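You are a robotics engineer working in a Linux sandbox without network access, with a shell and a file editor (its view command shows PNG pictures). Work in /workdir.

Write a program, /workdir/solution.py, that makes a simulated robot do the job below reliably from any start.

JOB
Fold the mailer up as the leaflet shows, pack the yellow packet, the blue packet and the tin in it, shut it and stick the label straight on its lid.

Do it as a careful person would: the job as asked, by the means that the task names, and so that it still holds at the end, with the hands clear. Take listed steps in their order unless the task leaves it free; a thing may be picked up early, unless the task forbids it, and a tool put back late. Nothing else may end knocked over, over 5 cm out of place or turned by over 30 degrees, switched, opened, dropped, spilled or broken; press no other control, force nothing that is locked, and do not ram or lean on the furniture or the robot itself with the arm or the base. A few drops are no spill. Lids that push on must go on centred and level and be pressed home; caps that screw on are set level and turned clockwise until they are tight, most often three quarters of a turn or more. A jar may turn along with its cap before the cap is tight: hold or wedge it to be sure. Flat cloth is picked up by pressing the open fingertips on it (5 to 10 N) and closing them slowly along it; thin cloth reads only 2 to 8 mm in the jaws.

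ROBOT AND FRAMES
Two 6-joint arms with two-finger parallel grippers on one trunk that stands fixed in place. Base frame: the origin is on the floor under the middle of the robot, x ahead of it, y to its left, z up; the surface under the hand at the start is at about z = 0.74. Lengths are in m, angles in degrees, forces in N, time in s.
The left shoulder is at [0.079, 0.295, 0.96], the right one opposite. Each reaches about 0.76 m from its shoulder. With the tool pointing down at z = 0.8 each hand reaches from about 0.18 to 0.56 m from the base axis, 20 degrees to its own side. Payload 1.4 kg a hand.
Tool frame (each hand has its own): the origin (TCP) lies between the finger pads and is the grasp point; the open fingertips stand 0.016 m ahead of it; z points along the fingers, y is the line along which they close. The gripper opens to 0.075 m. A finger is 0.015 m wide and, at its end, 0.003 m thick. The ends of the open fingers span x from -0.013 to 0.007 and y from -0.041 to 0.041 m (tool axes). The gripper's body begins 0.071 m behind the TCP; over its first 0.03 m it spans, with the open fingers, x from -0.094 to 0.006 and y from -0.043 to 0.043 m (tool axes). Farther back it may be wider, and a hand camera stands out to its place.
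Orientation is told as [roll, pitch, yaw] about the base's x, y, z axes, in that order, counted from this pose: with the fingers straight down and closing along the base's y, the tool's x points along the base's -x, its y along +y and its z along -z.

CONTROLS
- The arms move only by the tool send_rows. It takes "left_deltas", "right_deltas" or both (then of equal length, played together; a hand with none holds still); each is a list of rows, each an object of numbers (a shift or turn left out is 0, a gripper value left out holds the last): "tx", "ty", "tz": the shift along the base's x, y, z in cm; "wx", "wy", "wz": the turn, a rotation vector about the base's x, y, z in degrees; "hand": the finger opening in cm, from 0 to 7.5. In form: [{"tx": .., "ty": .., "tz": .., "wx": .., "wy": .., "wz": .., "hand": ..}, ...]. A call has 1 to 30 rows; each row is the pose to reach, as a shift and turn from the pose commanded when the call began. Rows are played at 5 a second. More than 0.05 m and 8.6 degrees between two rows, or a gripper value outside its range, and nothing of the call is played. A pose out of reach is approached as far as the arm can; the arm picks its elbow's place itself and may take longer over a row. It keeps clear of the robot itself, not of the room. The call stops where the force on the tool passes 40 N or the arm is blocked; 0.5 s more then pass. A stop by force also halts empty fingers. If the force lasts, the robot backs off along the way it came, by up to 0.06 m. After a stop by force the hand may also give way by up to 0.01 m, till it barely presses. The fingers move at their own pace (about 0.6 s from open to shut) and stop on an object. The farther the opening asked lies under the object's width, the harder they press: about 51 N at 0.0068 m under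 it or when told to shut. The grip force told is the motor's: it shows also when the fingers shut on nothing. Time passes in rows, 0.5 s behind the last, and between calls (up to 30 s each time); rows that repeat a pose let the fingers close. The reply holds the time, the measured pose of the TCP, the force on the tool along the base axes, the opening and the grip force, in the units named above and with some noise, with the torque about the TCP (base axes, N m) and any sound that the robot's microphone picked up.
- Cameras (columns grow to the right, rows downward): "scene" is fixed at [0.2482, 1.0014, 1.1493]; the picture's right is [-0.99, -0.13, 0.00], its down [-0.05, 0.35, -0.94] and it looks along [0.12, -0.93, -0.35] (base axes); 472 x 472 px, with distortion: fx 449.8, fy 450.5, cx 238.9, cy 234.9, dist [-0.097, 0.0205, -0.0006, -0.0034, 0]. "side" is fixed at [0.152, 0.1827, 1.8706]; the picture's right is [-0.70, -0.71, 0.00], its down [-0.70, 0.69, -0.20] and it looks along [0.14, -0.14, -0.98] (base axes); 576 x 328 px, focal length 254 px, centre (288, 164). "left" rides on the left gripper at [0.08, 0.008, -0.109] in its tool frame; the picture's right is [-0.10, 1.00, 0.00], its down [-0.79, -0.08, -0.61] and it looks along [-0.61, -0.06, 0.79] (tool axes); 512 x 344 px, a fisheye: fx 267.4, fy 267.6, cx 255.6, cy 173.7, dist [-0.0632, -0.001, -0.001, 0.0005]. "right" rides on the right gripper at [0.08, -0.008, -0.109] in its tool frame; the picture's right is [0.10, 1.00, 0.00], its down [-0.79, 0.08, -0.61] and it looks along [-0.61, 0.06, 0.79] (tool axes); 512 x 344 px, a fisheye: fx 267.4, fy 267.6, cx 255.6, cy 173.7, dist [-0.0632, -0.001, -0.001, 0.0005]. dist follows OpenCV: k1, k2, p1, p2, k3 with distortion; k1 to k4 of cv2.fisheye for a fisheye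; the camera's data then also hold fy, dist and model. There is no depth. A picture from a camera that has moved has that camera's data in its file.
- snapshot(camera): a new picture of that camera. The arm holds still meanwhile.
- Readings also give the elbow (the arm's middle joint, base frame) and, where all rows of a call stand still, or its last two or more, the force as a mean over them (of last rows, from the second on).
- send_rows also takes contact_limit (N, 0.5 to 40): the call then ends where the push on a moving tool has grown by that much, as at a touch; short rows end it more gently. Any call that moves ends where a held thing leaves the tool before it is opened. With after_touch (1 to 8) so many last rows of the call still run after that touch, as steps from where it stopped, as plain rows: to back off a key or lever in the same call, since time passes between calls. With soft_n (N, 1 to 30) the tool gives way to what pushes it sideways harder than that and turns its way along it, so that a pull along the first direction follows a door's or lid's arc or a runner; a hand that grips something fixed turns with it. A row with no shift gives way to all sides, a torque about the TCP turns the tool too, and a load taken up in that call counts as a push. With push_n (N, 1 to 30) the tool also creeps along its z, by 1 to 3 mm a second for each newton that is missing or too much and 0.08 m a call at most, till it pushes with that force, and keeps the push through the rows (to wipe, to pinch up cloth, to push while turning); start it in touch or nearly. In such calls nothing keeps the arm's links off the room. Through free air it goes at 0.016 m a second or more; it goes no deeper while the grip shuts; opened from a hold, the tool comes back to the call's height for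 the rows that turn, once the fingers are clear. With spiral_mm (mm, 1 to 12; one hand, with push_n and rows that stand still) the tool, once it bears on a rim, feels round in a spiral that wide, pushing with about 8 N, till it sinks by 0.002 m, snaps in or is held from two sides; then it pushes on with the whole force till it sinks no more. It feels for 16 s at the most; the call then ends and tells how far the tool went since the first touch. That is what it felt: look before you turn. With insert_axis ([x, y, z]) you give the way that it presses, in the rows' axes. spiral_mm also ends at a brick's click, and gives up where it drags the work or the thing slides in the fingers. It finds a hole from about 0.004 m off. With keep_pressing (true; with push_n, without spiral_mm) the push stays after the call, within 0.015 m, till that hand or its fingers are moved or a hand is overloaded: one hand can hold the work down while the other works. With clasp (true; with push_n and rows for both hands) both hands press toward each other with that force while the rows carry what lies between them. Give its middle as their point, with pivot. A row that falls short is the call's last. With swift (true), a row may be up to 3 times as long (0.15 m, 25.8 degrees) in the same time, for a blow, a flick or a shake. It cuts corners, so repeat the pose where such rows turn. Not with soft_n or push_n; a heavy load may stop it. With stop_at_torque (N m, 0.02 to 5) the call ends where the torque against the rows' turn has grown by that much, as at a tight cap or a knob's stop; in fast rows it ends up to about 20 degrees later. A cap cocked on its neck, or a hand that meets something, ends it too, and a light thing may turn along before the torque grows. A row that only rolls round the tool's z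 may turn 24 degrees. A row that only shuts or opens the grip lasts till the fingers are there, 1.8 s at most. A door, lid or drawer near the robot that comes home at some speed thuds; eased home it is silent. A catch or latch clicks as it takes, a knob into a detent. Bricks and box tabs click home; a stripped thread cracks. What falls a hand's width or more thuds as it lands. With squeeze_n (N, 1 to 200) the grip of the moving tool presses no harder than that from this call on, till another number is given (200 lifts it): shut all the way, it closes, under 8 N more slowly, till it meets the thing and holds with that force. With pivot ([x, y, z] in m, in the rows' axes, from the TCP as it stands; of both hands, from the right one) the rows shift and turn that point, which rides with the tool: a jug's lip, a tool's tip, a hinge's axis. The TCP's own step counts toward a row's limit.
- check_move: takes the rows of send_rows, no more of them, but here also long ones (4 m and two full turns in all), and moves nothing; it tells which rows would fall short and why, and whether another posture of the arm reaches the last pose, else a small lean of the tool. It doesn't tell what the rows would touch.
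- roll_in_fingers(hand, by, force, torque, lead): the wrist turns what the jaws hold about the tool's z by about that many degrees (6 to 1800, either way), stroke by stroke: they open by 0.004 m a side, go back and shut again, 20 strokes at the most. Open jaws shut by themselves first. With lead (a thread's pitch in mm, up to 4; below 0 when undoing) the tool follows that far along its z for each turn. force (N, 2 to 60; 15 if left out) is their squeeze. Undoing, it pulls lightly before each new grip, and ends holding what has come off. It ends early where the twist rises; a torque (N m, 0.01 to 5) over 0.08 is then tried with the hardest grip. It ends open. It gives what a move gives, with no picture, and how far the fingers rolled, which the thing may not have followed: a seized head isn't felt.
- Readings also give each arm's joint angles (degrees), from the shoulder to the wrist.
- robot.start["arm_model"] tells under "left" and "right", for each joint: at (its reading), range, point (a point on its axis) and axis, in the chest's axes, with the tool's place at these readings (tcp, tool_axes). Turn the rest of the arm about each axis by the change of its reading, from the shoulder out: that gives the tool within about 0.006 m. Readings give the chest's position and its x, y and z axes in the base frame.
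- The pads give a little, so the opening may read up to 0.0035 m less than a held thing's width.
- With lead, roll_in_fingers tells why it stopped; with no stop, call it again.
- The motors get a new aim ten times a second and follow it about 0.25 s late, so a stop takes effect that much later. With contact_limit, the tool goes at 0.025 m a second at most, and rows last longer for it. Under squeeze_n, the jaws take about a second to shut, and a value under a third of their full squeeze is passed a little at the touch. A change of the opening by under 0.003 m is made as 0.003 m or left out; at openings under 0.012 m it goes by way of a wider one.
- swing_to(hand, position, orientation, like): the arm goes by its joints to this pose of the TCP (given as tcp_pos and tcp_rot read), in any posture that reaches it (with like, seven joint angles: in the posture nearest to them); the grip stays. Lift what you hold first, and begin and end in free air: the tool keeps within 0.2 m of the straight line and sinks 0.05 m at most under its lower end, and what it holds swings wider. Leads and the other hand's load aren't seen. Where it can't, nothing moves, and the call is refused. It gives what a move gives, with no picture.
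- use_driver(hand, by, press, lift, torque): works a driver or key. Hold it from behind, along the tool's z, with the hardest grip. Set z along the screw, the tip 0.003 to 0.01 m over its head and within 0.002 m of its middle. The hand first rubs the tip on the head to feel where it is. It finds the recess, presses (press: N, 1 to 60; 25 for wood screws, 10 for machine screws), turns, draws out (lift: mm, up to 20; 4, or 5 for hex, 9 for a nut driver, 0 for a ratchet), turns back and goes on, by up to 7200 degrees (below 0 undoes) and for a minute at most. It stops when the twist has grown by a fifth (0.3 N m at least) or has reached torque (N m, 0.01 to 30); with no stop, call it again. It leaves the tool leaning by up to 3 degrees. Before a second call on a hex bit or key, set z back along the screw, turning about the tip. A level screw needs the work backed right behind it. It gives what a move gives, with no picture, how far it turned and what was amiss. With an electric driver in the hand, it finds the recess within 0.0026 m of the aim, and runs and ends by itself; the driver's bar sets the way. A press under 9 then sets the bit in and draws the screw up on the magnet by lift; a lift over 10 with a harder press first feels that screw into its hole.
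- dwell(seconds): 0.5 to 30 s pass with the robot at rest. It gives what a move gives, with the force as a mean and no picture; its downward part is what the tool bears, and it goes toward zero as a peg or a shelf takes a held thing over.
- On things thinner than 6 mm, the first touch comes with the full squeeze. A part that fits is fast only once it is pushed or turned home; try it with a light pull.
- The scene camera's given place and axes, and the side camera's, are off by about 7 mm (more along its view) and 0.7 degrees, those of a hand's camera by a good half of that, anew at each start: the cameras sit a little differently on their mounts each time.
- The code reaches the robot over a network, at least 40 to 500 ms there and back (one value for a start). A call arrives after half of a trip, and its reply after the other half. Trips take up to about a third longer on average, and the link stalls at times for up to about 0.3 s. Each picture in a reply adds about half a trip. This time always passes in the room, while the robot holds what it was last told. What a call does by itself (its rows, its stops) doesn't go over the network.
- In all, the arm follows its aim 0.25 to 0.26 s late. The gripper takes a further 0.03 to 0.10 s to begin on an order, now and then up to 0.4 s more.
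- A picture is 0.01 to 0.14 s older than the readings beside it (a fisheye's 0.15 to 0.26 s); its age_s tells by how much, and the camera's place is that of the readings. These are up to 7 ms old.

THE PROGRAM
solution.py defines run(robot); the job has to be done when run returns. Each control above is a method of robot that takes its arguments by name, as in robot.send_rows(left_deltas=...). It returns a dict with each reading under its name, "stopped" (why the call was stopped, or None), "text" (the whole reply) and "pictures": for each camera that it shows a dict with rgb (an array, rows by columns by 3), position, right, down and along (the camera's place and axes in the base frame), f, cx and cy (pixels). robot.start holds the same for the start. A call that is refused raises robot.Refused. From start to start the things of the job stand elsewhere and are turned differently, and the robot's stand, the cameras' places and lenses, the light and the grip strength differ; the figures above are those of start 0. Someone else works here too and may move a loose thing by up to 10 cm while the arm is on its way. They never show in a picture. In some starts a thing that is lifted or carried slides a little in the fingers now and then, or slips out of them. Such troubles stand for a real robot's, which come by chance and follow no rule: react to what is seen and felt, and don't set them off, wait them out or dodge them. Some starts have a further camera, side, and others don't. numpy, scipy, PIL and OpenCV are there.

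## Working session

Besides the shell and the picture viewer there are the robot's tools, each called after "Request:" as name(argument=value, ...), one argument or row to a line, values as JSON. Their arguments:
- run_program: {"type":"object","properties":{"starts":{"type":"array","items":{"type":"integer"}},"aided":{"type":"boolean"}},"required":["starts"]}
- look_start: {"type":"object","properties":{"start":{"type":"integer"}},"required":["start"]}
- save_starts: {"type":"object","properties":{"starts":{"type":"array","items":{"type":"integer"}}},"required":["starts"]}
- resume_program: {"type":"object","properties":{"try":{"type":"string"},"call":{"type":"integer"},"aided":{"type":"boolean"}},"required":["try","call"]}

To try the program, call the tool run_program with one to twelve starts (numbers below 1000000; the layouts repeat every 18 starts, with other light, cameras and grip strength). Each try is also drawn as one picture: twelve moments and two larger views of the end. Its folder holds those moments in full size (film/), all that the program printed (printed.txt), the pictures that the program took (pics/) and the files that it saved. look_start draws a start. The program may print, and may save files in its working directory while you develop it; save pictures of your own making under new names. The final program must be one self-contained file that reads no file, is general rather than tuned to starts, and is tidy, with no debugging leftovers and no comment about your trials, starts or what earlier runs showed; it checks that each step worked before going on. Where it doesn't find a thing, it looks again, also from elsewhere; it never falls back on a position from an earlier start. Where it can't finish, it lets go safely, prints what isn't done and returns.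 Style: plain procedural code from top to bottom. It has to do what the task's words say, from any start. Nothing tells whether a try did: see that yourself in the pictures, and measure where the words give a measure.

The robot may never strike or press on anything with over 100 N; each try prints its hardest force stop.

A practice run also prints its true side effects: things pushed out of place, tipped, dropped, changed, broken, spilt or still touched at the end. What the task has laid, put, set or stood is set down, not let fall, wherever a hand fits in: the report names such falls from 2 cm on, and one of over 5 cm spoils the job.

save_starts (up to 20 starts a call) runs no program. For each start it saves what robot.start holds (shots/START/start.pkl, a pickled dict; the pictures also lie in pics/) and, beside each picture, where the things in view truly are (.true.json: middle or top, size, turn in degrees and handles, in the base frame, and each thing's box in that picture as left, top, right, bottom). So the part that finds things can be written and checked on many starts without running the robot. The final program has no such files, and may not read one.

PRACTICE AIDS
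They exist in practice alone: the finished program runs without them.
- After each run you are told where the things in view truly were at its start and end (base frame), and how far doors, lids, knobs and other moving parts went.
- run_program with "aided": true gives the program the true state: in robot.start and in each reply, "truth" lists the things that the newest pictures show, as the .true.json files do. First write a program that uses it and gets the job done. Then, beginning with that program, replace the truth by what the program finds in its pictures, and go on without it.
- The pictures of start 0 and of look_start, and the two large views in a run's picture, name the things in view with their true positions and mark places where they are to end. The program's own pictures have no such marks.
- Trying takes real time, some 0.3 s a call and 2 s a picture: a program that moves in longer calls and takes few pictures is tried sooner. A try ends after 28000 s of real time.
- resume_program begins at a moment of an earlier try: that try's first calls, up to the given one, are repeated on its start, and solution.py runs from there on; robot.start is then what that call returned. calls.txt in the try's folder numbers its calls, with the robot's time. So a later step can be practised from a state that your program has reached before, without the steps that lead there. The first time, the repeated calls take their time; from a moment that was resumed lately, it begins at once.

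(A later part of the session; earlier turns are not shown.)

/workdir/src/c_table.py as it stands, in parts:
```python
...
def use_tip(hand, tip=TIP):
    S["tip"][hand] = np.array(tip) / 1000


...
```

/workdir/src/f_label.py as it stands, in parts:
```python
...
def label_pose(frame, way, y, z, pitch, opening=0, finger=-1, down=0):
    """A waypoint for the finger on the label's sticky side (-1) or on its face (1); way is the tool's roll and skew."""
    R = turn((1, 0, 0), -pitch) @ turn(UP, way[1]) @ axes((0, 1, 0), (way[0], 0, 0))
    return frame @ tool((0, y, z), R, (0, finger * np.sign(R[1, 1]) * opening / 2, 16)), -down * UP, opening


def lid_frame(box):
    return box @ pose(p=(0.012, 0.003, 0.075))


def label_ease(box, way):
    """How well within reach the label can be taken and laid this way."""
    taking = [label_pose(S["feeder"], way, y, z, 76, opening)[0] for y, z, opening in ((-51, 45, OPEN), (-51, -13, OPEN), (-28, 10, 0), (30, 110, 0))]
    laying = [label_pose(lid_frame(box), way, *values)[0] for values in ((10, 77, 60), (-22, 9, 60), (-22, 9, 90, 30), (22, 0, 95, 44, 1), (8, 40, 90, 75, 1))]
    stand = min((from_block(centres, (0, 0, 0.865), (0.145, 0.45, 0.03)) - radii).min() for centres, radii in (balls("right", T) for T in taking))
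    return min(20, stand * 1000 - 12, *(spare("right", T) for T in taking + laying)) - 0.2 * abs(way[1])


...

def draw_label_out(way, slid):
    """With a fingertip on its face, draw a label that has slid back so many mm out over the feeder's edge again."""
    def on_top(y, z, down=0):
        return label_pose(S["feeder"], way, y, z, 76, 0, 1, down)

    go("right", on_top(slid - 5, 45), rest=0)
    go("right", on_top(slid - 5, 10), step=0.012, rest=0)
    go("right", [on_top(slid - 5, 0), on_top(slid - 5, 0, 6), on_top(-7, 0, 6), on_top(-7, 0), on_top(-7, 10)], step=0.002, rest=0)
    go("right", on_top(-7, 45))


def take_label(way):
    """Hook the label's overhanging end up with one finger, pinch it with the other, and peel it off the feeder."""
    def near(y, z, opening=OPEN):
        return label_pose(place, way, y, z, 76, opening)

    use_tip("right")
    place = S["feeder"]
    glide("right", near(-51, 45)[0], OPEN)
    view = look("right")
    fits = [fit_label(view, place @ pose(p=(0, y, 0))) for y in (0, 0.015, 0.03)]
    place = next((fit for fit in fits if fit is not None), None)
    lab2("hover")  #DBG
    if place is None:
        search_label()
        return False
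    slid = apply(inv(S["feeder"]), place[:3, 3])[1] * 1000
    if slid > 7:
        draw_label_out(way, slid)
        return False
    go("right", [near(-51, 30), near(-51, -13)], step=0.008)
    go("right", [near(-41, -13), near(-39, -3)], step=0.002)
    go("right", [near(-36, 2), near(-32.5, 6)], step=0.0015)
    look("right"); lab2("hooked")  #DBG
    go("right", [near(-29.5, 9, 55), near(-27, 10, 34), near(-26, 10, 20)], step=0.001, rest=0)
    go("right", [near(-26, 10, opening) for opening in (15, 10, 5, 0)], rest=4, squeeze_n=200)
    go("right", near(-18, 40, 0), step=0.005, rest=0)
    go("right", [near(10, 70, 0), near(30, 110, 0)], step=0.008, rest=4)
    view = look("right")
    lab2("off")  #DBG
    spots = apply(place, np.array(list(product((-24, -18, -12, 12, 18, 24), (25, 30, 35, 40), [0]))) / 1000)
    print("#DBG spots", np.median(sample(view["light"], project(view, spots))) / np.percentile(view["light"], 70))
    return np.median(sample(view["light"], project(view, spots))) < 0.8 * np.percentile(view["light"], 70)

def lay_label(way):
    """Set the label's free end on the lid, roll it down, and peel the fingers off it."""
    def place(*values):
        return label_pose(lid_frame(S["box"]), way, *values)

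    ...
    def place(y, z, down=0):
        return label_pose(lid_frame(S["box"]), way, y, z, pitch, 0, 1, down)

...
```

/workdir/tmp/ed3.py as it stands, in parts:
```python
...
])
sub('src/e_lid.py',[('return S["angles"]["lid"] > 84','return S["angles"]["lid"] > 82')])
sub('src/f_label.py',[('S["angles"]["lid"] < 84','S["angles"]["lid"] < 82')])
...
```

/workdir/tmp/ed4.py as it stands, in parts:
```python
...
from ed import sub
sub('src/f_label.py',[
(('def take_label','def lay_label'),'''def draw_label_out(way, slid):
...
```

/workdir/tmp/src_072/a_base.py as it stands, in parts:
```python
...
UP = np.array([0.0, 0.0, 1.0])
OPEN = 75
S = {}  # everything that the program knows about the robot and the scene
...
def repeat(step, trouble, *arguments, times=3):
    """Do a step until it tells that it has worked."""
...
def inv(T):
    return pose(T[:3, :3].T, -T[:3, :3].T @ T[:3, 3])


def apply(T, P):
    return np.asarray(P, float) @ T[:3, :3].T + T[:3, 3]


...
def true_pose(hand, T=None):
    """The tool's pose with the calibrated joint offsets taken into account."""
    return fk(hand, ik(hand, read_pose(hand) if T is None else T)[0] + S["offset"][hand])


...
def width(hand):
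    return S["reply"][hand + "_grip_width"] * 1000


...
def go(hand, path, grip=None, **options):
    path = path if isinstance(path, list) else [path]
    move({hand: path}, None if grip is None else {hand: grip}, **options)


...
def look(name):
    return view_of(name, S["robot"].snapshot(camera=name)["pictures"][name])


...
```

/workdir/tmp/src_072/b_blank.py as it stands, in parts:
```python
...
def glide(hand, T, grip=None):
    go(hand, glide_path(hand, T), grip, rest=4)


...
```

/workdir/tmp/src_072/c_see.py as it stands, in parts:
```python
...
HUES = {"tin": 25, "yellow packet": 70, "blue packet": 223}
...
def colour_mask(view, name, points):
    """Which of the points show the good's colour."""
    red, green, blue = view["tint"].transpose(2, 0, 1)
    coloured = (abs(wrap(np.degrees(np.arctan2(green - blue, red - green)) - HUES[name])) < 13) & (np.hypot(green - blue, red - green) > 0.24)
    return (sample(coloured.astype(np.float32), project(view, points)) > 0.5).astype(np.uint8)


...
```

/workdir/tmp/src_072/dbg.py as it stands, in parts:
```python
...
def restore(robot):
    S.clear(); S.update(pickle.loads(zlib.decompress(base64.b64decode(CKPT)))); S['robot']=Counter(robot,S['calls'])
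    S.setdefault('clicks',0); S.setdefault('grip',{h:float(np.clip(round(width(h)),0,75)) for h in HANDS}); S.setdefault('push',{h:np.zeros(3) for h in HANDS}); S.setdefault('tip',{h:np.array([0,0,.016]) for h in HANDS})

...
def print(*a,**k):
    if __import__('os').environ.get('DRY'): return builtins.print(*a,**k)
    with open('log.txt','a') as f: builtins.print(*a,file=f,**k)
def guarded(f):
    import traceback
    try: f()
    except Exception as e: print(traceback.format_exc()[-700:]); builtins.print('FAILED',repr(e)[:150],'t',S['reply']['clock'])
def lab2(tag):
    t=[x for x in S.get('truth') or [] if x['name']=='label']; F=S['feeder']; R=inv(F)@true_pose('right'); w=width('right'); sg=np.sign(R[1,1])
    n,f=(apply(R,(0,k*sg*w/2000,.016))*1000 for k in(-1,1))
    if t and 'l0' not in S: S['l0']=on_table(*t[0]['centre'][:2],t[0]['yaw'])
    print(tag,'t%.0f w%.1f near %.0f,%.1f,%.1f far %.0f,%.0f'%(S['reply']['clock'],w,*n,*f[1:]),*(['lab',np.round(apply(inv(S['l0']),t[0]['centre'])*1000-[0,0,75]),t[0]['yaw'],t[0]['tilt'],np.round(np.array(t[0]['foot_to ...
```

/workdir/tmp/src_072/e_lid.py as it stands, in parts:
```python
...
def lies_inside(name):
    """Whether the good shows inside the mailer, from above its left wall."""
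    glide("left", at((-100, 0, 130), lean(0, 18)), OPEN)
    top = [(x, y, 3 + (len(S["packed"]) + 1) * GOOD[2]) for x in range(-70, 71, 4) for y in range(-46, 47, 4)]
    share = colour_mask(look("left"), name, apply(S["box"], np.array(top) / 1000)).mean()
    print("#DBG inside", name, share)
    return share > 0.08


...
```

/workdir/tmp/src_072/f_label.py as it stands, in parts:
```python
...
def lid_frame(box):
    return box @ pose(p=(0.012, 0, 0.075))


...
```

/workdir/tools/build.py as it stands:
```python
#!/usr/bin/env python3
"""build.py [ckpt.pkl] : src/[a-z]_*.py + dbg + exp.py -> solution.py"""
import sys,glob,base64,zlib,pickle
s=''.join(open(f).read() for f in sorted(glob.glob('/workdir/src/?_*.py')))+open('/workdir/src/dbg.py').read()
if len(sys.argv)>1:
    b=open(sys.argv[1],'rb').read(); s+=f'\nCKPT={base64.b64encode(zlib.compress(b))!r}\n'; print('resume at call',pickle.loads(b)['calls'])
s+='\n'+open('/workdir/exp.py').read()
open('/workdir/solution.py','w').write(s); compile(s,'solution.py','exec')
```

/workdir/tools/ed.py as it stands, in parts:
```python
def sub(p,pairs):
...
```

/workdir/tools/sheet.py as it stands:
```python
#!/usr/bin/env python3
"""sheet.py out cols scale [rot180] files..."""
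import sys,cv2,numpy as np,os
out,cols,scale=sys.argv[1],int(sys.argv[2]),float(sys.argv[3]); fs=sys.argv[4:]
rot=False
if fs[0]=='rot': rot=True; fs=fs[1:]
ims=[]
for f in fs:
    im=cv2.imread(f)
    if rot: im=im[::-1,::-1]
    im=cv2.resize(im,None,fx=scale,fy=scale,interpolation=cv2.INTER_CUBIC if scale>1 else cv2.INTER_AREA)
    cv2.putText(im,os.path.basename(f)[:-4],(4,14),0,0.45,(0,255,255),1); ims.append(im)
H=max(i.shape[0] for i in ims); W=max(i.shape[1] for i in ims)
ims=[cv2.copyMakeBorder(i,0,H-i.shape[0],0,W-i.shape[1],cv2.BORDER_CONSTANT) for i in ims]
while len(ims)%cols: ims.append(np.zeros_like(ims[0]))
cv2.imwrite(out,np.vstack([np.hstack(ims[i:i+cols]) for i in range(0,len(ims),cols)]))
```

```bash
cd /workdir; cat runs/077_start151/log.txt | cut -c1-200
```

```text
h t1140 w74.8 near -1,-51.0,45.7 far 22,64 lab [ 0.  0. -0.] -97.0 0 [-1.  1.]
pushed 2 t1147 w74.8 near -2,-19.7,1.1 far 52,23 lab [ 1. 10. 13.] -97.0 59 [ 0. 27.]
back t1152 w74.8 near 0,-50.6,45.0 far 22,63 lab [ 1.  0. -0.] -97.0 0 [-1.  1.]
#DBG fit_label 0.967741935483871 [-1.2469  1.9613  2.2269]
#DBG fit_label 0.967741935483871 [-1.2434  1.9829  2.2136]
#DBG fit_label 0.967741935483871 [-1.2464  1.9507  2.2041]
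hover t1155 w74.8 near 0,-50.5,45.1 far 22,63 lab [ 1.  0. -0.] -97.0 0 [-1.  1.]
hooked t1165 w74.8 near -1,-30.8,7.5 far 42,25 lab [ 1.  4. 12.] -97.0 44 [ 0. 23.]
off t1182 w28.3 near -1,17.5,107.9 far 45,115 lab [ 1. 30. 94.] -98.0 79 [ 63. 124.]
#DBG spots 0.4861691
take True
```

```bash
cd /workdir; ls runs/077_start151/pics runs/077_start151/film; tail -22 runs/077_start151/calls.txt | cut -c1-200; python3 tools/sheet.py tmp/v.png 3 0.8 $(ls runs/077_start151/pics/*right.png | tail -6)
```

```text
runs/077_start151/film:
00_1128s.png
01_1128s.png
02_1128s.png
03_1128s.png
04_1128s.png
05_1128s.png
06_1182s.png
07_1182s.png
08_1182s.png
09_1182s.png
10_1182s.png
11_1182s.png

runs/077_start151/pics:
600_right.json
600_right.png
603_right.json
603_right.png
605_right.json
605_right.png
607_right.json
607_right.png
611_right.json
611_right.png
616_right.json
616_right.png
535 1126.5 s snapshot
536 1127.2 s snapshot
537 1127.9 s snapshot
538 1134.1 s send_rows
539 1140.3 s send_rows
540 1140.8 s snapshot
541 1143.7 s send_rows
542 1146.7 s send_rows
543 1147.2 s snapshot
544 1152.4 s send_rows
545 1152.8 s snapshot
546 1155.0 s send_rows
547 1155.5 s snapshot
548 1158.7 s send_rows
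549 1162.3 s send_rows
550 1165.3 s send_rows
551 1165.8 s snapshot
552 1172.3 s send_rows
553 1174.8 s send_rows
554 1177.3 s send_rows
555 1181.5 s send_rows
556 1181.9 s snapshot
```

View /workdir/tmp/v.png

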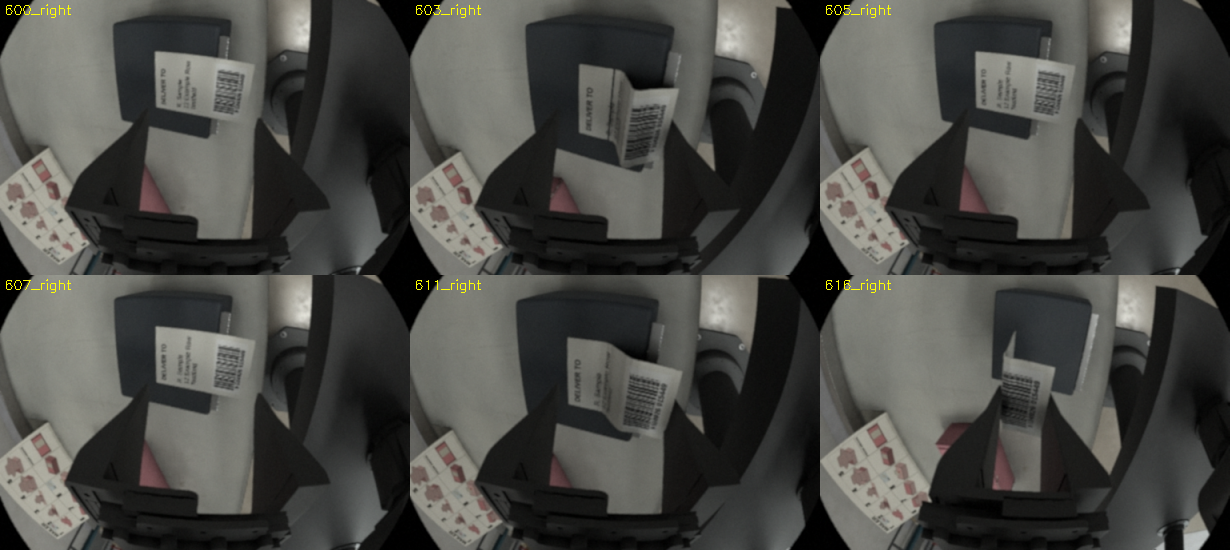

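```bash
cd /workdir; cat > tmp/e1.py <<'EOF'
import sys; sys.path.insert(0,'tools')
from ed import sub
sub('src/f_label.py',[
(('def draw_label_out','def take_label'),'def take_label'),
(('    slid = apply(inv(S["feeder"])','    go("right", [near(-26, 10, opening)'),'''    for rise in (0, 14):  # the end has to go higher once the label's middle has come loose
        go("right", [near(-51, 30), near(-51, -13)], step=0.008)
        go("right", [near(-41, -13), near(-39.5, -3 + 0.4 * rise)], step=0.002)
        go("right", [near(-36, 2 + 0.8 * rise), near(-32.5, 6 + rise)], step=0.0015)
        look("right"); lab2("hooked")  #DBG
        go("right", [near(-29.5, 9 + rise, 55), near(-27, 10 + rise, 34), near(-26, 10 + rise, 20)], step=0.001, squeeze_n=8)
        look("right"); lab2("closing")  #DBG
        if width("right") < 24:
            break
        go("right", [near(-30, 10), near(-53, 0), near(-53, 45)], step=0.005)
    else:
        return False
    go("right", [near(-26, 10 + rise, opening)'''),
])
EOF
cat tools/ed.py; python3 tmp/e1.py; sed -n '/^def take_label/,/^def lay_label/p' src/f_label.py
```

```text
def sub(p,pairs):
    p='/workdir/'+p; s=open(p).read()
    for a,b in pairs:
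        if isinstance(a,tuple):
            i=s.index(a[0]); j=s.index(a[1],i) if a[1] else len(s); s=s[:i]+b+s[j:]
        else:
            assert s.count(a)>=1,a; s=s.replace(a,b)
    open(p,'w').write(s)
def take_labeldef take_label(way):
    """Hook the label's overhanging end up with one finger, pinch it with the other, and peel it off the feeder."""
    def near(y, z, opening=OPEN):
        return label_pose(place, way, y, z, 76, opening)

    use_tip("right")
    place = S["feeder"]
    glide("right", near(-51, 45)[0], OPEN)
    view = look("right")
    fits = [fit_label(view, place @ pose(p=(0, y, 0))) for y in (0, 0.015, 0.03)]
    place = next((fit for fit in fits if fit is not None), None)
    lab2("hover")  #DBG
    if place is None:
        search_label()
        return False
    for rise in (0, 14):  # the end has to go higher once the label's middle has come loose
        go("right", [near(-51, 30), near(-51, -13)], step=0.008)
        go("right", [near(-41, -13), near(-39.5, -3 + 0.4 * rise)], step=0.002)
        go("right", [near(-36, 2 + 0.8 * rise), near(-32.5, 6 + rise)], step=0.0015)
        look("right"); lab2("hooked")  #DBG
        go("right", [near(-29.5, 9 + rise, 55), near(-27, 10 + rise, 34), near(-26, 10 + rise, 20)], step=0.001, squeeze_n=8)
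        look("right"); lab2("closing")  #DBG
        if width("right") < 24:
            break
        go("right", [near(-30, 10), near(-53, 0), near(-53, 45)], step=0.005)
    else:
        return False
    go("right", [near(-26, 10 + rise, opening)    go("right", [near(-26, 10, opening) for opening in (15, 10, 5, 0)], rest=4, squeeze_n=200)
    go("right", near(-18, 40, 0), step=0.005, rest=0)
    go("right", [near(10, 70, 0), near(30, 110, 0)], step=0.008, rest=4)
    view = look("right")
    lab2("off")  #DBG
    spots = apply(place, np.array(list(product((-24, -18, -12, 12, 18, 24), (25, 30, 35, 40), [0]))) / 1000)
    print("#DBG spots", np.median(sample(view["light"], project(view, spots))) / np.percentile(view["light"], 70))
    return np.median(sample(view["light"], project(view, spots))) < 0.8 * np.percentile(view["light"], 70)


def lay_label(way):
```

```bash
cd /workdir; cat > tmp/e1.py <<'EOF'
import sys; sys.path.insert(0,'tools')
from ed import sub
sub('src/f_label.py',[
('def take_labeldef take_label','def take_label'),
('    go("right", [near(-26, 10 + rise, opening)    go("right", [near(-26, 10, opening)','    go("right", [near(-26, 10 + rise, opening)'),
('near(-39.5, -3 + 0.4 * rise)','near(-39, -3 + 0.5 * rise)'),
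('- 0.2 * abs(way[1])','- 0.4 * abs(way[1])'),
])
EOF
python3 tmp/e1.py; cat > exp.py <<'EOF'
def run(robot):
    restore(robot)
    def f():
        way=(1,0); place=S['feeder']
        def near(y,z,o=OPEN): return label_pose(place,way,y,z,76,o)
        use_tip('right'); glide('right',near(-51,45)[0],OPEN); look('right'); lab2('h')
        go('right',[near(-51,30),near(-51,-13)],step=.008)
        go('right',[near(-41,-13),near(-39,-3),near(-36,2),near(-20,4),near(-5,10)],step=.002); look('right'); lab2('pushed')
        go('right',[near(-51,0),near(-51,45)],step=.004); look('right'); lab2('back')
        repeat(take_label,'x',way,times=2); lay_label(way)
    guarded(f)
EOF
python3 tools/build.py runs/072_start151/ck_pushed.pkl
```

```text
resume at call 538
```

Request:
resume_program(
  try="072_start151",
  call=538,
  aided=true,
)

```text
start 151: the program ran to its end; ended at 1229 s after 39 calls; force stops 0; side effects: none; picture: runs/078_start151/film.png
truly, at the start (base frame, m): mailer middle [0.32, 0.102, 0.741], turned -121.0 degrees; packet middle [0.285, 0.443, 0.748], turned 44.0 degrees; mailer inside top [0.324, 0.1, 0.743], turned -121.0 degrees; packet middle [0.414, 0.452, 0.748], turned -63.0 degrees; tin middle [0.599, 0.262, 0.748], turned -149.0 degrees; label middle [0.261, -0.335, 0.815], turned -97.0 degrees; mailer left front ear middle [0.301, 0.243, 0.741], turned to -0.0 degrees (shut 90.0, open 0.0); mailer right outer wall middle [0.255, -0.007, 0.741], turned to -0.0 degrees (shut 90.0, open 0.0); mailer right wall top middle [0.234, -0.042, 0.741], turned to 0.0 degrees (shut 90.0, open 0.0); mailer right back ear middle [0.339, -0.039, 0.741], turned to 0.0 degrees (shut 90.0, open 0.0); mailer right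 front ear middle [0.187, 0.052, 0.741], turned to -0.0 degrees (shut 90.0, open 0.0); mailer left wall top middle [0.406, 0.245, 0.741], turned to 0.0 degrees (shut 90.0, open 0.0); mailer right inner wall middle [0.214, -0.075, 0.741], turned to 0.0 degrees (shut 90.0, open 0.0); mailer left inner wall middle [0.427, 0.279, 0.741], turned to 0.0 degrees (shut 90.0, open 0.0); mailer left outer wall middle [0.386, 0.211, 0.741], turned to -0.0 degrees (shut 90.0, open 0.0); mailer back wall middle [0.398, 0.055, 0.741], turned to -0.0 degrees (shut 90.0, open 0.0)
truly, at the end (base frame, m): mailer middle [0.442, -0.049, 0.741], turned -81.0 degrees; label middle [0.445, -0.06, 0.814], turned -81.0 degrees; mailer lid middle [0.443, -0.048, 0.812], turned to 91.5 degrees (shut 90.0, open 0.0); mailer front wall middle [0.389, -0.057, 0.778], turned to 89.3 degrees (shut 90.0, open 0.0); mailer tuck flap middle [0.392, -0.057, 0.777], turned to 88.2 degrees (shut 90.0, open 0.0); mailer right wall top middle [0.456, -0.135, 0.815], turned to 88.6 degrees (shut 90.0, open 0.0); mailer right lid wing middle [0.457, -0.124, 0.785], turned to 96.6 degrees (shut 90.0, open 0.0); mailer left wall top middle [0.428, 0.038, 0.815], turned to 88.6 degrees (shut 90.0, open 0.0); mailer right inner wall middle [0.456, -0.131, 0.779], turned to 90.9 degrees (shut 90.0, open 0.0); mailer back wall middle [0.495, -0.04, 0.778], turned to 91.0 degrees (shut 90.0, open 0.0); mailer right outer wall middle [0.457, -0.138, 0.778], turned to 89.6 degrees (shut 90.0, open 0.0); mailer left inner wall middle [0.429, 0.034, 0.779], turned to 90.8 degrees (shut 90.0, open 0.0); mailer left outer wall middle [0.428, 0.041, 0.778], turned to 89.6 degrees (shut 90.0, open 0.0); label feeder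 middle [0.298, -0.34, 0.777], turned -97.0 degrees; leaflet middle [0.824, 0.096, 0.873], turned -83.0 degrees
truly, parts that move: mailer left front ear turns from 90 (shut) to 0 (open) degrees: -0 at the start, -0 to -0 on the way, -0 at the end; mailer right outer wall turns from 90 (shut) to 0 (open) degrees: -0 at the start, -0 to 89.6 on the way, 89.6 at the end; mailer right wall top turns from 90 (shut) to 0 (open) degrees: 0 at the start, 0 to 88.8 on the way, 88.6 at the end; mailer right back ear turns from 90 (shut) to 0 (open) degrees: 0 at the start, 0 to 0 on the way, 0 at the end; mailer right front ear turns from 90 (shut) to 0 (open) degrees: -0 at the start, -0 to 89.5 on the way, 89.5 at the end; mailer left wall top turns from 90 (shut) to 0 (open) degrees: 0 at the start, 0 to 88.7 on the way, 88.6 at the end; mailer right inner wall turns from 90 (shut) to 0 (open) degrees: 0 at the start, 0 to 90.9 on the way, 90.9 at the end; mailer left inner wall turns from 90 (shut) to 0 (open) degrees: 0 at the start, 0 to 90.8 on the way, 90.8 at the end
```

```bash
cd /workdir; cat runs/078_start151/log.txt | grep -v fit_label| cut -c1-200;  python3 tools/sheet.py tmp/v.png 4 0.6 $(ls runs/078_start151/pics/*right.png | head -12)
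```

```text
h t1140 w74.8 near -1,-51.0,45.7 far 22,64 lab [ 0.  0. -0.] -97.0 0 [-1.  1.]
pushed t1153 w74.8 near -0,-6.5,11.1 far 66,29 lab [ 0. 14. 12.] -97.0 0 [ 0. 24.]
back t1160 w74.8 near -1,-50.8,47.2 far 22,66 lab [ 0.  0. -0.] -97.0 0 [-1.  1.]
hover t1162 w74.8 near -1,-50.8,47.3 far 22,66 lab [ 0.  0. -0.] -97.0 0 [-1.  1.]
hooked t1173 w74.8 near -1,-31.3,9.9 far 41,28 lab [ 1.  4. 11.] -97.0 0 [ 0. 23.]
closing t1180 w19.6 near -1,-24.7,14.7 far -6,19 lab [ 0.  6. 18.] -97.0 28 [ 0. 36.]
off t1190 w0.3 near -0,31.3,113.3 far 32,113 lab [ 1. 32. 92.] -97.0 77 [ 48. 136.]
#DBG spots 0.47615814
LOC 46 t1195 share 0.92 doubt 1.7 moved -1,1,0 err -1.5,1.0,0.2 t0 
label above t1198 w0.30 [0.462, -0.058, 0.885] [ 12.  22. 145.] yaw -80.0/-80 tilt 64 [0.845, 0.925]
label laid t1206 w0.30 [0.448, -0.061, 0.831] [13.  8. 91.] yaw -80.0/-80 tilt 8 [0.816, 0.847]
label lifted t1228 w75.00 [0.445, -0.06, 0.814] [11.  1. 74.] yaw -81.0/-81 tilt 3 [0.812, 0.816]
```

View /workdir/tmp/v.png

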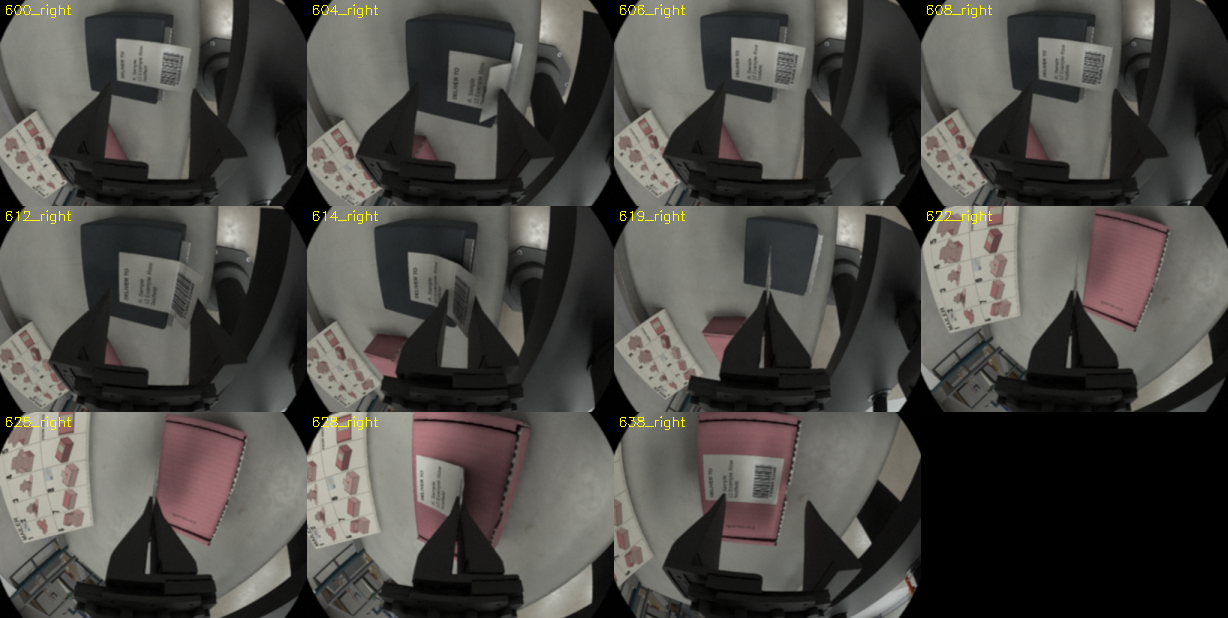

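```bash
cd /workdir; cat > exp.py <<'EOF'
def run(robot):
    restore(robot)
    def f():
        way=(1,0); place=S['feeder']
        def near(y,z,o=OPEN): return label_pose(place,way,y,z,76,o)
        use_tip('right'); glide('right',near(-51,45)[0],OPEN); look('right'); lab2('h')
        go('right',[near(-51,30),near(-51,-3)],step=.008)
        for F in (2,3.5,5):
            go('right',[(near(-35,-2)[0],place[:3,1]*F+UP*.7)],step=.002); look('right'); lab2('pushed %g'%F)
            if min(apply(inv(place)@true_pose("right"),[(0,-.0375,.016),(0,.0375,.016)])[:,1])>-.036: break
        go('right',[near(-51,-4),near(-51,45)],step=.004); look('right'); lab2('back')
        repeat(take_label,'x',way,times=2); lay_label(way)
    guarded(f)
EOF
python3 tools/build.py runs/072_start151/ck_pushed.pkl
```

```text
resume at call 538
```

Request:
resume_program(
  try="072_start151",
  call=538,
  aided=true,
)

```text
start 151: the program ran to its end; ended at 1226 s after 42 calls; force stops 0; side effects: none; picture: runs/079_start151/film.png
truly, at the start (base frame, m): mailer middle [0.32, 0.102, 0.741], turned -121.0 degrees; packet middle [0.285, 0.443, 0.748], turned 44.0 degrees; mailer inside top [0.324, 0.1, 0.743], turned -121.0 degrees; packet middle [0.414, 0.452, 0.748], turned -63.0 degrees; tin middle [0.599, 0.262, 0.748], turned -149.0 degrees; label middle [0.261, -0.335, 0.815], turned -97.0 degrees; mailer left front ear middle [0.301, 0.243, 0.741], turned to -0.0 degrees (shut 90.0, open 0.0); mailer right outer wall middle [0.255, -0.007, 0.741], turned to -0.0 degrees (shut 90.0, open 0.0); mailer right wall top middle [0.234, -0.042, 0.741], turned to 0.0 degrees (shut 90.0, open 0.0); mailer right back ear middle [0.339, -0.039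, 0.741], turned to 0.0 degrees (shut 90.0, open 0.0); mailer right front ear middle [0.187, 0.052, 0.741], turned to -0.0 degrees (shut 90.0, open 0.0); mailer left wall top middle [0.406, 0.245, 0.741], turned to 0.0 degrees (shut 90.0, open 0.0); mailer right inner wall middle [0.214, -0.075, 0.741], turned to 0.0 degrees (shut 90.0, open 0.0); mailer left inner wall middle [0.427, 0.279, 0.741], turned to 0.0 degrees (shut 90.0, open 0.0); mailer left outer wall middle [0.386, 0.211, 0.741], turned to -0.0 degrees (shut 90.0, open 0.0); mailer back wall middle [0.398, 0.055, 0.741], turned to -0.0 degrees (shut 90.0, open 0.0)
truly, at the end (base frame, m): mailer middle [0.443, -0.049, 0.741], turned -80.0 degrees; label middle [0.452, -0.059, 0.814], turned -81.0 degrees; mailer lid middle [0.444, -0.049, 0.812], turned to 91.5 degrees (shut 90.0, open 0.0); mailer front wall middle [0.39, -0.058, 0.778], turned to 89.3 degrees (shut 90.0, open 0.0); mailer tuck flap middle [0.393, -0.058, 0.777], turned to 88.1 degrees (shut 90.0, open 0.0); mailer right wall top middle [0.458, -0.136, 0.815], turned to 88.6 degrees (shut 90.0, open 0.0); mailer right lid wing middle [0.458, -0.124, 0.785], turned to 96.6 degrees (shut 90.0, open 0.0); mailer left wall top middle [0.429, 0.037, 0.815], turned to 88.7 degrees (shut 90.0, open 0.0); mailer right inner wall middle [0.457, -0.132, 0.779], turned to 90.8 degrees (shut 90.0, open 0.0); mailer back wall middle [0.496, -0.04, 0.778], turned to 91.0 degrees (shut 90.0, open 0.0); mailer right outer wall middle [0.459, -0.139, 0.778], turned to 89.6 degrees (shut 90.0, open 0.0); mailer left inner wall middle [0.429, 0.033, 0.779], turned to 90.8 degrees (shut 90.0, open 0.0); mailer left outer wall middle [0.428, 0.041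, 0.778], turned to 89.6 degrees (shut 90.0, open 0.0); label feeder middle [0.298, -0.34, 0.777], turned -97.0 degrees; leaflet middle [0.824, 0.096, 0.873], turned -83.0 degrees
truly, parts that move: mailer left front ear turns from 90 (shut) to 0 (open) degrees: -0 at the start, -0 to -0 on the way, -0 at the end; mailer right outer wall turns from 90 (shut) to 0 (open) degrees: -0 at the start, -0 to 89.6 on the way, 89.6 at the end; mailer right wall top turns from 90 (shut) to 0 (open) degrees: 0 at the start, 0 to 88.8 on the way, 88.6 at the end; mailer right back ear turns from 90 (shut) to 0 (open) degrees: 0 at the start, 0 to 0 on the way, 0 at the end; mailer right front ear turns from 90 (shut) to 0 (open) degrees: -0 at the start, -0 to 89.5 on the way, 89.5 at the end; mailer left wall top turns from 90 (shut) to 0 (open) degrees: 0 at the start, 0 to 88.7 on the way, 88.7 at the end; mailer right inner wall turns from 90 (shut) to 0 (open) degrees: 0 at the start, 0 to 90.8 on the way, 90.8 at the end; mailer left inner wall turns from 90 (shut) to 0 (open) degrees: 0 at the start, 0 to 90.8 on the way, 90.8 at the end
```

```bash
cd /workdir; cat runs/079_start151/log.txt | grep -v fit_label| cut -c1-200
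```

```text
h t1140 w74.8 near -1,-50.7,45.3 far 22,64 lab [ 0.  0. -0.] -97.0 0 [-1.  1.]
pushed 2 t1147 w75.0 near 1,-41.7,-4.0 far 32,12 lab [ 0.  0. -0.] -97.0 0 [-1.  1.]
pushed 3.5 t1149 w75.0 near 1,-41.0,-3.9 far 32,12 lab [0. 0. 1.] -97.0 0 [0. 1.]
pushed 5 t1152 w75.0 near 0,-40.4,-3.2 far 33,13 lab [0. 0. 1.] -97.0 0 [0. 2.]
back t1157 w74.8 near -1,-50.2,44.9 far 22,64 lab [ 0.  0. -0.] -97.0 0 [-1.  1.]
hover t1160 w74.8 near -1,-50.1,44.9 far 22,64 lab [ 0.  0. -0.] -97.0 0 [-1.  1.]
hooked t1170 w74.8 near -1,-30.5,8.3 far 42,26 lab [ 1.  4. 11.] -97.0 0 [ 0. 23.]
closing t1177 w21.5 near -1,-25.1,12.6 far -4,18 lab [ 0.  7. 14.] -97.0 0 [ 0. 27.]
off t1187 w0.1 near -1,32.4,112.1 far 33,112 lab [-0. 35. 85.] -97.0 77 [ 41. 128.]
#DBG spots 0.475553
LOC 46 t1192 share 0.93 doubt 1.5 moved 0,1,0 err -0.2,0.9,0.2 t0 
label above t1196 w0.10 [0.467, -0.055, 0.877] [ 10.  28. 137.] yaw -80.0/-80 tilt 63 [0.837, 0.918]
label laid t1204 w0.10 [0.454, -0.059, 0.828] [12. 14. 88.] yaw -80.0/-80 tilt 2 [0.814, 0.841]
label lifted t1226 w75.00 [0.452, -0.059, 0.814] [11.  7. 74.] yaw -81.0/-80 tilt 3 [0.813, 0.816]
```

```bash
cd /workdir; cat > tmp/e1.py <<'EOF'
import sys; sys.path.insert(0,'tools')
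from ed import sub
sub('src/f_label.py',[
('step=0.001, squeeze_n=8)','step=0.001, rest=4, squeeze_n=8)'),
('width("right") < 24:','width("right") < 25:'),
('(0.012, 0.003, 0.075)','(0.012, 0, 0.075)'),
])
sub('src/e_lid.py',[
('''    share = colour_mask(look("left"), name, apply(S["box"], np.array(top) / 1000)).mean()
    print("#DBG inside", name, share)
    return share > 0.08
''','''    view = look("left")
    print("#DBG inside", name, len(S["packed"]), [round(colour_mask(view, n, apply(S["box"], np.array(top) / 1000)).mean(), 3) for n in HUES])
    return colour_mask(view, name, apply(S["box"], np.array(top) / 1000)).mean() > 0.04
'''),
])
EOF
python3 tmp/e1.py; cat tmp/exp_full.py; cp tmp/exp_full.py exp.py; python3 tools/build.py
```

```text
def stages():
    for _,f in STEPS[4:]: f()
_run,_start_up=run,start_up
def start_up(robot):
    _start_up(robot); S['truth']=robot.start.get('truth'); S['t0']=tbox()
def run(robot):
    guarded(lambda:_run(Counter(robot)))
    builtins.print([l for l in open('log.txt').read().splitlines() if l.startswith(('Stopped','The mailer'))],'t',S['reply']['clock'])
```

Request:
run_program(
  starts=[162,163,164,166,167,169,171,174,175,176,177,189],
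  aided=true,
)

```text
start 162: the program ran to its end; ended at 1047 s after 568 calls; force stops 0; side effects: none; picture: runs/080_start162/film.png
truly, at the start (base frame, m): mailer middle [0.37, -0.064, 0.741], turned -26.0 degrees; packet middle [0.37, 0.46, 0.748], turned -127.0 degrees; mailer inside top [0.372, -0.061, 0.743], turned -26.0 degrees; packet middle [0.317, 0.224, 0.748], turned 11.0 degrees; tin middle [0.525, 0.387, 0.748], turned 108.0 degrees; label middle [0.346, -0.384, 0.815], turned -119.0 degrees; mailer front wall middle [0.331, -0.145, 0.741], turned to 0.0 degrees (shut 90.0, open 0.0); mailer left front ear middle [0.231, -0.095, 0.741], turned to -0.0 degrees (shut 90.0, open 0.0); mailer left outer wall middle [0.256, -0.008, 0.741], turned to -0.0 degrees (shut 90.0, open 0.0); mailer back wall middle [0.41, 0.017, 0.741], turned to -0.0 degrees (shut 90.0, open 0.0); mailer right front ear middle [0.431, -0.194, 0.741], turned to -0.0 degrees (shut 90.0, open 0.0); mailer left wall top middle [0.22, 0.009, 0.741], turned to -0.0 degrees (shut 90.0, open 0.0); mailer right outer wall middle [0.485, -0.121, 0.741], turned to -0.0 degrees (shut 90.0, open 0.0); mailer left back ear middle [0.31, 0.065, 0.741], turned to 0.0 degrees (shut 90.0, open 0.0); mailer right back ear middle [0.51, -0.034, 0.741], turned to 0.0 degrees (shut 90.0, open 0.0); mailer left inner wall middle [0.185, 0.027, 0.741], turned to -0.0 degrees (shut 90.0, open 0.0)
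truly, at the end (base frame, m): mailer middle [0.458, -0.054, 0.741], turned -81.0 degrees; packet middle [0.449, -0.054, 0.783], turned 101.0 degrees; packet middle [0.448, -0.054, 0.767], turned -79.0 degrees; tin middle [0.449, -0.055, 0.751], turned -78.0 degrees; label middle [0.461, -0.069, 0.814], turned -81.0 degrees; label feeder middle [0.379, -0.402, 0.777], turned -119.0 degrees; mailer right wall top middle [0.472, -0.141, 0.815], turned to 89.5 degrees (shut 90.0, open 0.0); mailer right front ear middle [0.442, -0.146, 0.777], turned to 89.5 degrees (shut 90.0, open 0.0); mailer right outer wall middle [0.472, -0.144, 0.778], turned to 89.6 degrees (shut 90.0, open 0.0); mailer right inner wall middle [0.471, -0.137, 0.779], turned to 90.0 degrees (shut 90.0, open 0.0); mailer right lid wing middle [0.472, -0.129, 0.785], turned to 98.7 degrees (shut 90.0, open 0.0); mailer front wall middle [0.404, -0.063, 0.778], turned to 89.3 degrees (shut 90.0, open 0.0); mailer tuck flap middle [0.407, -0.063, 0.777], turned to 88.2 degrees (shut 90.0, open 0.0); mailer lid middle [0.458, -0.054, 0.812], turned to 91.5 degrees (shut 90.0, open 0.0); mailer left wall top middle [0.444, 0.032, 0.815], turned to 86.6 degrees (shut 90.0, open 0.0)
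truly, parts that move: mailer front wall turns from 90 (shut) to 0 (open) degrees: 0 at the start, 0 to 143.3 on the way, 89.3 at the end; mailer left front ear turns from 90 (shut) to 0 (open) degrees: -0 at the start, -15 to 166.1 on the way, 89.5 at the end; mailer left outer wall turns from 90 (shut) to 0 (open) degrees: -0 at the start, -0.2 to 90.4 on the way, 89.6 at the end; mailer back wall turns from 90 (shut) to 0 (open) degrees: -0 at the start, -0 to 141.1 on the way, 91 at the end; mailer right front ear turns from 90 (shut) to 0 (open) degrees: -0 at the start, -15 to 165.5 on the way, 89.5 at the end; mailer left wall top turns from 90 (shut) to 0 (open) degrees: -0 at the start, -0 to 98.8 on the way, 86.6 at the end; mailer right outer wall turns from 90 (shut) to 0 (open) degrees: -0 at the start, -0.2 to 90.5 on the way, 89.6 at the end; mailer left back ear turns from 90 (shut) to 0 (open) degrees: 0 at the start, -10.1 to 164.2 on the way, 89.5 at the end
['The mailer is folded, packed, shut and labelled.'] t 1046.1

start 163: the program ran to its end; ended at 1003 s after 587 calls; force stops 0; side effects: none; picture: runs/080_start163/film.png
truly, at the start (base frame, m): mailer middle [0.428, -0.019, 0.741], turned 129.0 degrees; packet middle [0.575, 0.229, 0.748], turned 47.0 degrees; mailer inside top [0.424, -0.021, 0.743], turned 129.0 degrees; packet middle [0.498, 0.407, 0.748], turned -64.0 degrees; tin middle [0.38, 0.412, 0.748], turned 82.0 degrees; label middle [0.472, -0.419, 0.815], turned -124.0 degrees; mailer back wall middle [0.357, -0.076, 0.741], turned to -0.0 degrees (shut 90.0, open 0.0); mailer lid middle [0.289, -0.133, 0.741], turned to -0.0 degrees (shut 90.0, open 0.0); mailer right lid wing middle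 [0.222, -0.05, 0.741], turned to 0.0 degrees (shut 90.0, open 0.0); mailer right back ear middle [0.288, 0.011, 0.741], turned to 0.0 degrees (shut 90.0, open 0.0); mailer left lid wing middle [0.357, -0.215, 0.741], turned to 0.0 degrees (shut 90.0, open 0.0); mailer left back ear middle [0.429, -0.161, 0.741], turned to 0.0 degrees (shut 90.0, open 0.0); mailer tuck flap middle [0.223, -0.187, 0.741], turned to -0.0 degrees (shut 90.0, open 0.0); mailer right inner wall middle [0.297, 0.141, 0.741], turned to 0.0 degrees (shut 90.0, open 0.0); mailer right front ear middle [0.426, 0.124, 0.741], turned to -0.0 degrees (shut 90.0, open 0.0); mailer right outer wall middle [0.347, 0.08, 0.741], turned to -0.0 degrees (shut 90.0, open 0.0)
truly, at the end (base frame, m): mailer middle [0.454, -0.036, 0.741], turned -64.0 degrees; packet middle [0.449, -0.035, 0.767], turned -63.0 degrees; mailer inside top [0.458, -0.034, 0.743], turned -64.0 degrees; packet middle [0.451, -0.033, 0.751], turned -63.0 degrees; tin middle [0.45, -0.036, 0.783], turned -62.0 degrees; label middle [0.46, -0.044, 0.814], turned -64.0 degrees; label feeder middle [0.503, -0.44, 0.777], turned -124.0 degrees; mailer right front ear middle [0.465, -0.128, 0.777], turned to 89.5 degrees (shut 90.0, open 0.0); mailer right wall top middle [0.492, -0.115, 0.815], turned to 89.6 degrees (shut 90.0, open 0.0); mailer right outer wall middle [0.494, -0.118, 0.778], turned to 89.6 degrees (shut 90.0, open 0.0); mailer right inner wall middle [0.49, -0.111, 0.779], turned to 89.8 degrees (shut 90.0, open 0.0); mailer right lid wing middle [0.49, -0.105, 0.785], turned to 92.9 degrees (shut 90.0, open 0.0); mailer front wall middle [0.405, -0.059, 0.778], turned to 89.3 degrees (shut 90.0, open 0.0);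 mailer tuck flap middle [0.408, -0.058, 0.777], turned to 88.2 degrees (shut 90.0, open 0.0); mailer right back ear middle [0.518, -0.102, 0.776], turned to 89.5 degrees (shut 90.0, open 0.0); mailer lid middle [0.454, -0.036, 0.812], turned to 91.5 degrees (shut 90.0, open 0.0)
truly, parts that move: mailer back wall turns from 90 (shut) to 0 (open) degrees: -0 at the start, -0 to 140.9 on the way, 91 at the end; mailer lid turns from 90 (shut) to 0 (open) degrees: -0 at the start, -47.2 to 91.5 on the way, 91.5 at the end; mailer right lid wing turns from 90 (shut) to 0 (open) degrees: 0 at the start, -1.4 to 163.4 on the way, 92.9 at the end; mailer right back ear turns from 90 (shut) to 0 (open) degrees: 0 at the start, -9.7 to 162.4 on the way, 89.5 at the end; mailer left lid wing turns from 90 (shut) to 0 (open) degrees: 0 at the start, -1.6 to 162.6 on the way, 92.8 at the end; mailer left back ear turns from 90 (shut) to 0 (open) degrees: 0 at the start, -9.7 to 166.7 on the way, 89.5 at the end; mailer tuck flap turns from 90 (shut) to 0 (open) degrees: -0 at the start, -0.6 to 136.6 on the way, 88.2 at the end; mailer right inner wall turns from 90 (shut) to 0 (open) degrees: 0 at the start, 0 to 111.4 on the way, 89.8 at the end
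['The mailer is folded, packed, shut and labelled.'] t 1002.8

start 164: the program ran to its end; ended at 1047 s after 627 calls; force stops 0; side effects: none; picture: runs/080_start164/film.png
truly, at the start (base frame, m): mailer middle [0.485, -0.043, 0.741], turned 144.0 degrees; packet middle [0.451, 0.376, 0.748], turned -130.0 degrees; mailer inside top [0.483, -0.046, 0.743], turned 144.0 degrees; packet middle [0.408, 0.208, 0.748], turned 30.0 degrees; tin middle [0.603, 0.389, 0.748], turned 175.0 degrees; label middle [0.405, -0.336, 0.815], turned -126.0 degrees; mailer right inner wall middle [0.317, 0.077, 0.741], turned to 0.0 degrees (shut 90.0, open 0.0); label feeder middle [0.436, -0.358, 0.777], turned -126.0 degrees; mailer right wall top middle [0.349, 0.054, 0.741], turned to 0.0 degrees (shut 90.0, open 0.0); mailer right front ear middle [0.446, 0.094, 0.741], turned to -0.0 degrees (shut 90.0, open 0.0); mailer right outer wall middle [0.381, 0.031, 0.741], turned to -0.0 degrees (shut 90.0, open 0.0); mailer tuck flap middle [0.331, -0.258, 0.741], turned to -0.0 degrees (shut 90.0, open 0.0); mailer right back ear middle [0.342, -0.051, 0.741], turned to 0.0 degrees (shut 90.0, open 0.0); mailer front wall middle [0.537, 0.03, 0.741], turned to 0.0 degrees (shut 90.0, open 0.0); mailer left lid wing middle [0.468, -0.251, 0.741], turned to 0.0 degrees (shut 90.0, open 0.0); mailer lid middle [0.381, -0.189, 0.741], turned to -0.0 degrees (shut 90.0, open 0.0)
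truly, at the end (base frame, m): mailer middle [0.462, -0.047, 0.741], turned -64.0 degrees; mailer inside top [0.466, -0.045, 0.743], turned -64.0 degrees; packet middle [0.461, -0.045, 0.751], turned -62.0 degrees; tin middle [0.46, -0.048, 0.783], turned 119.0 degrees; label middle [0.467, -0.06, 0.814], turned -64.0 degrees; label feeder middle [0.436, -0.358, 0.777], turned -126.0 degrees; mailer right front ear middle [0.473, -0.139, 0.777], turned to 89.5 degrees (shut 90.0, open 0.0); mailer right wall top middle [0.5, -0.126, 0.815], turned to 89.2 degrees (shut 90.0, open 0.0); mailer right outer wall middle [0.502, -0.129, 0.778], turned to 89.6 degrees (shut 90.0, open 0.0); mailer right inner wall middle [0.498, -0.122, 0.779], turned to 90.3 degrees (shut 90.0, open 0.0); mailer right lid wing middle [0.497, -0.114, 0.785], turned to 97.8 degrees (shut 90.0, open 0.0); mailer front wall middle [0.413, -0.07, 0.778], turned to 89.3 degrees (shut 90.0, open 0.0); mailer tuck flap middle [0.416, -0.069, 0.777], turned to 88.2 degrees (shut 90.0, open 0.0); mailer right back ear middle [0.526, -0.113, 0.776], turned to 89.5 degrees (shut 90.0, open 0.0); mailer lid middle [0.462, -0.046, 0.812], turned to 91.5 degrees (shut 90.0, open 0.0); mailer left wall top middle [0.424, 0.032, 0.815], turned to 88.5 degrees (shut 90.0, open 0.0)
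truly, parts that move: mailer right inner wall turns from 90 (shut) to 0 (open) degrees: 0 at the start, 0 to 110.7 on the way, 90.3 at the end; mailer right wall top turns from 90 (shut) to 0 (open) degrees: 0 at the start, 0 to 90.6 on the way, 89.2 at the end; mailer right front ear turns from 90 (shut) to 0 (open) degrees: -0 at the start, -8.6 to 166.5 on the way, 89.5 at the end; mailer right outer wall turns from 90 (shut) to 0 (open) degrees: -0 at the start, -0.1 to 90.4 on the way, 89.6 at the end; mailer tuck flap turns from 90 (shut) to 0 (open) degrees: -0 at the start, -0 to 139.6 on the way, 88.2 at the end; mailer right back ear turns from 90 (shut) to 0 (open) degrees: 0 at the start, -8 to 162.8 on the way, 89.5 at the end; mailer front wall turns from 90 (shut) to 0 (open) degrees: 0 at the start, 0 to 140.2 on the way, 89.3 at the end; mailer left lid wing turns from 90 (shut) to 0 (open) degrees: 0 at the start, -0.5 to 158.9 on the way, 90.8 at the end
['The mailer is folded, packed, shut and labelled.'] t 1046.9

start 166: the program ran to its end; ended at 1063 s after 601 calls; force stops 0; side effects: none; picture: runs/080_start166/film.png
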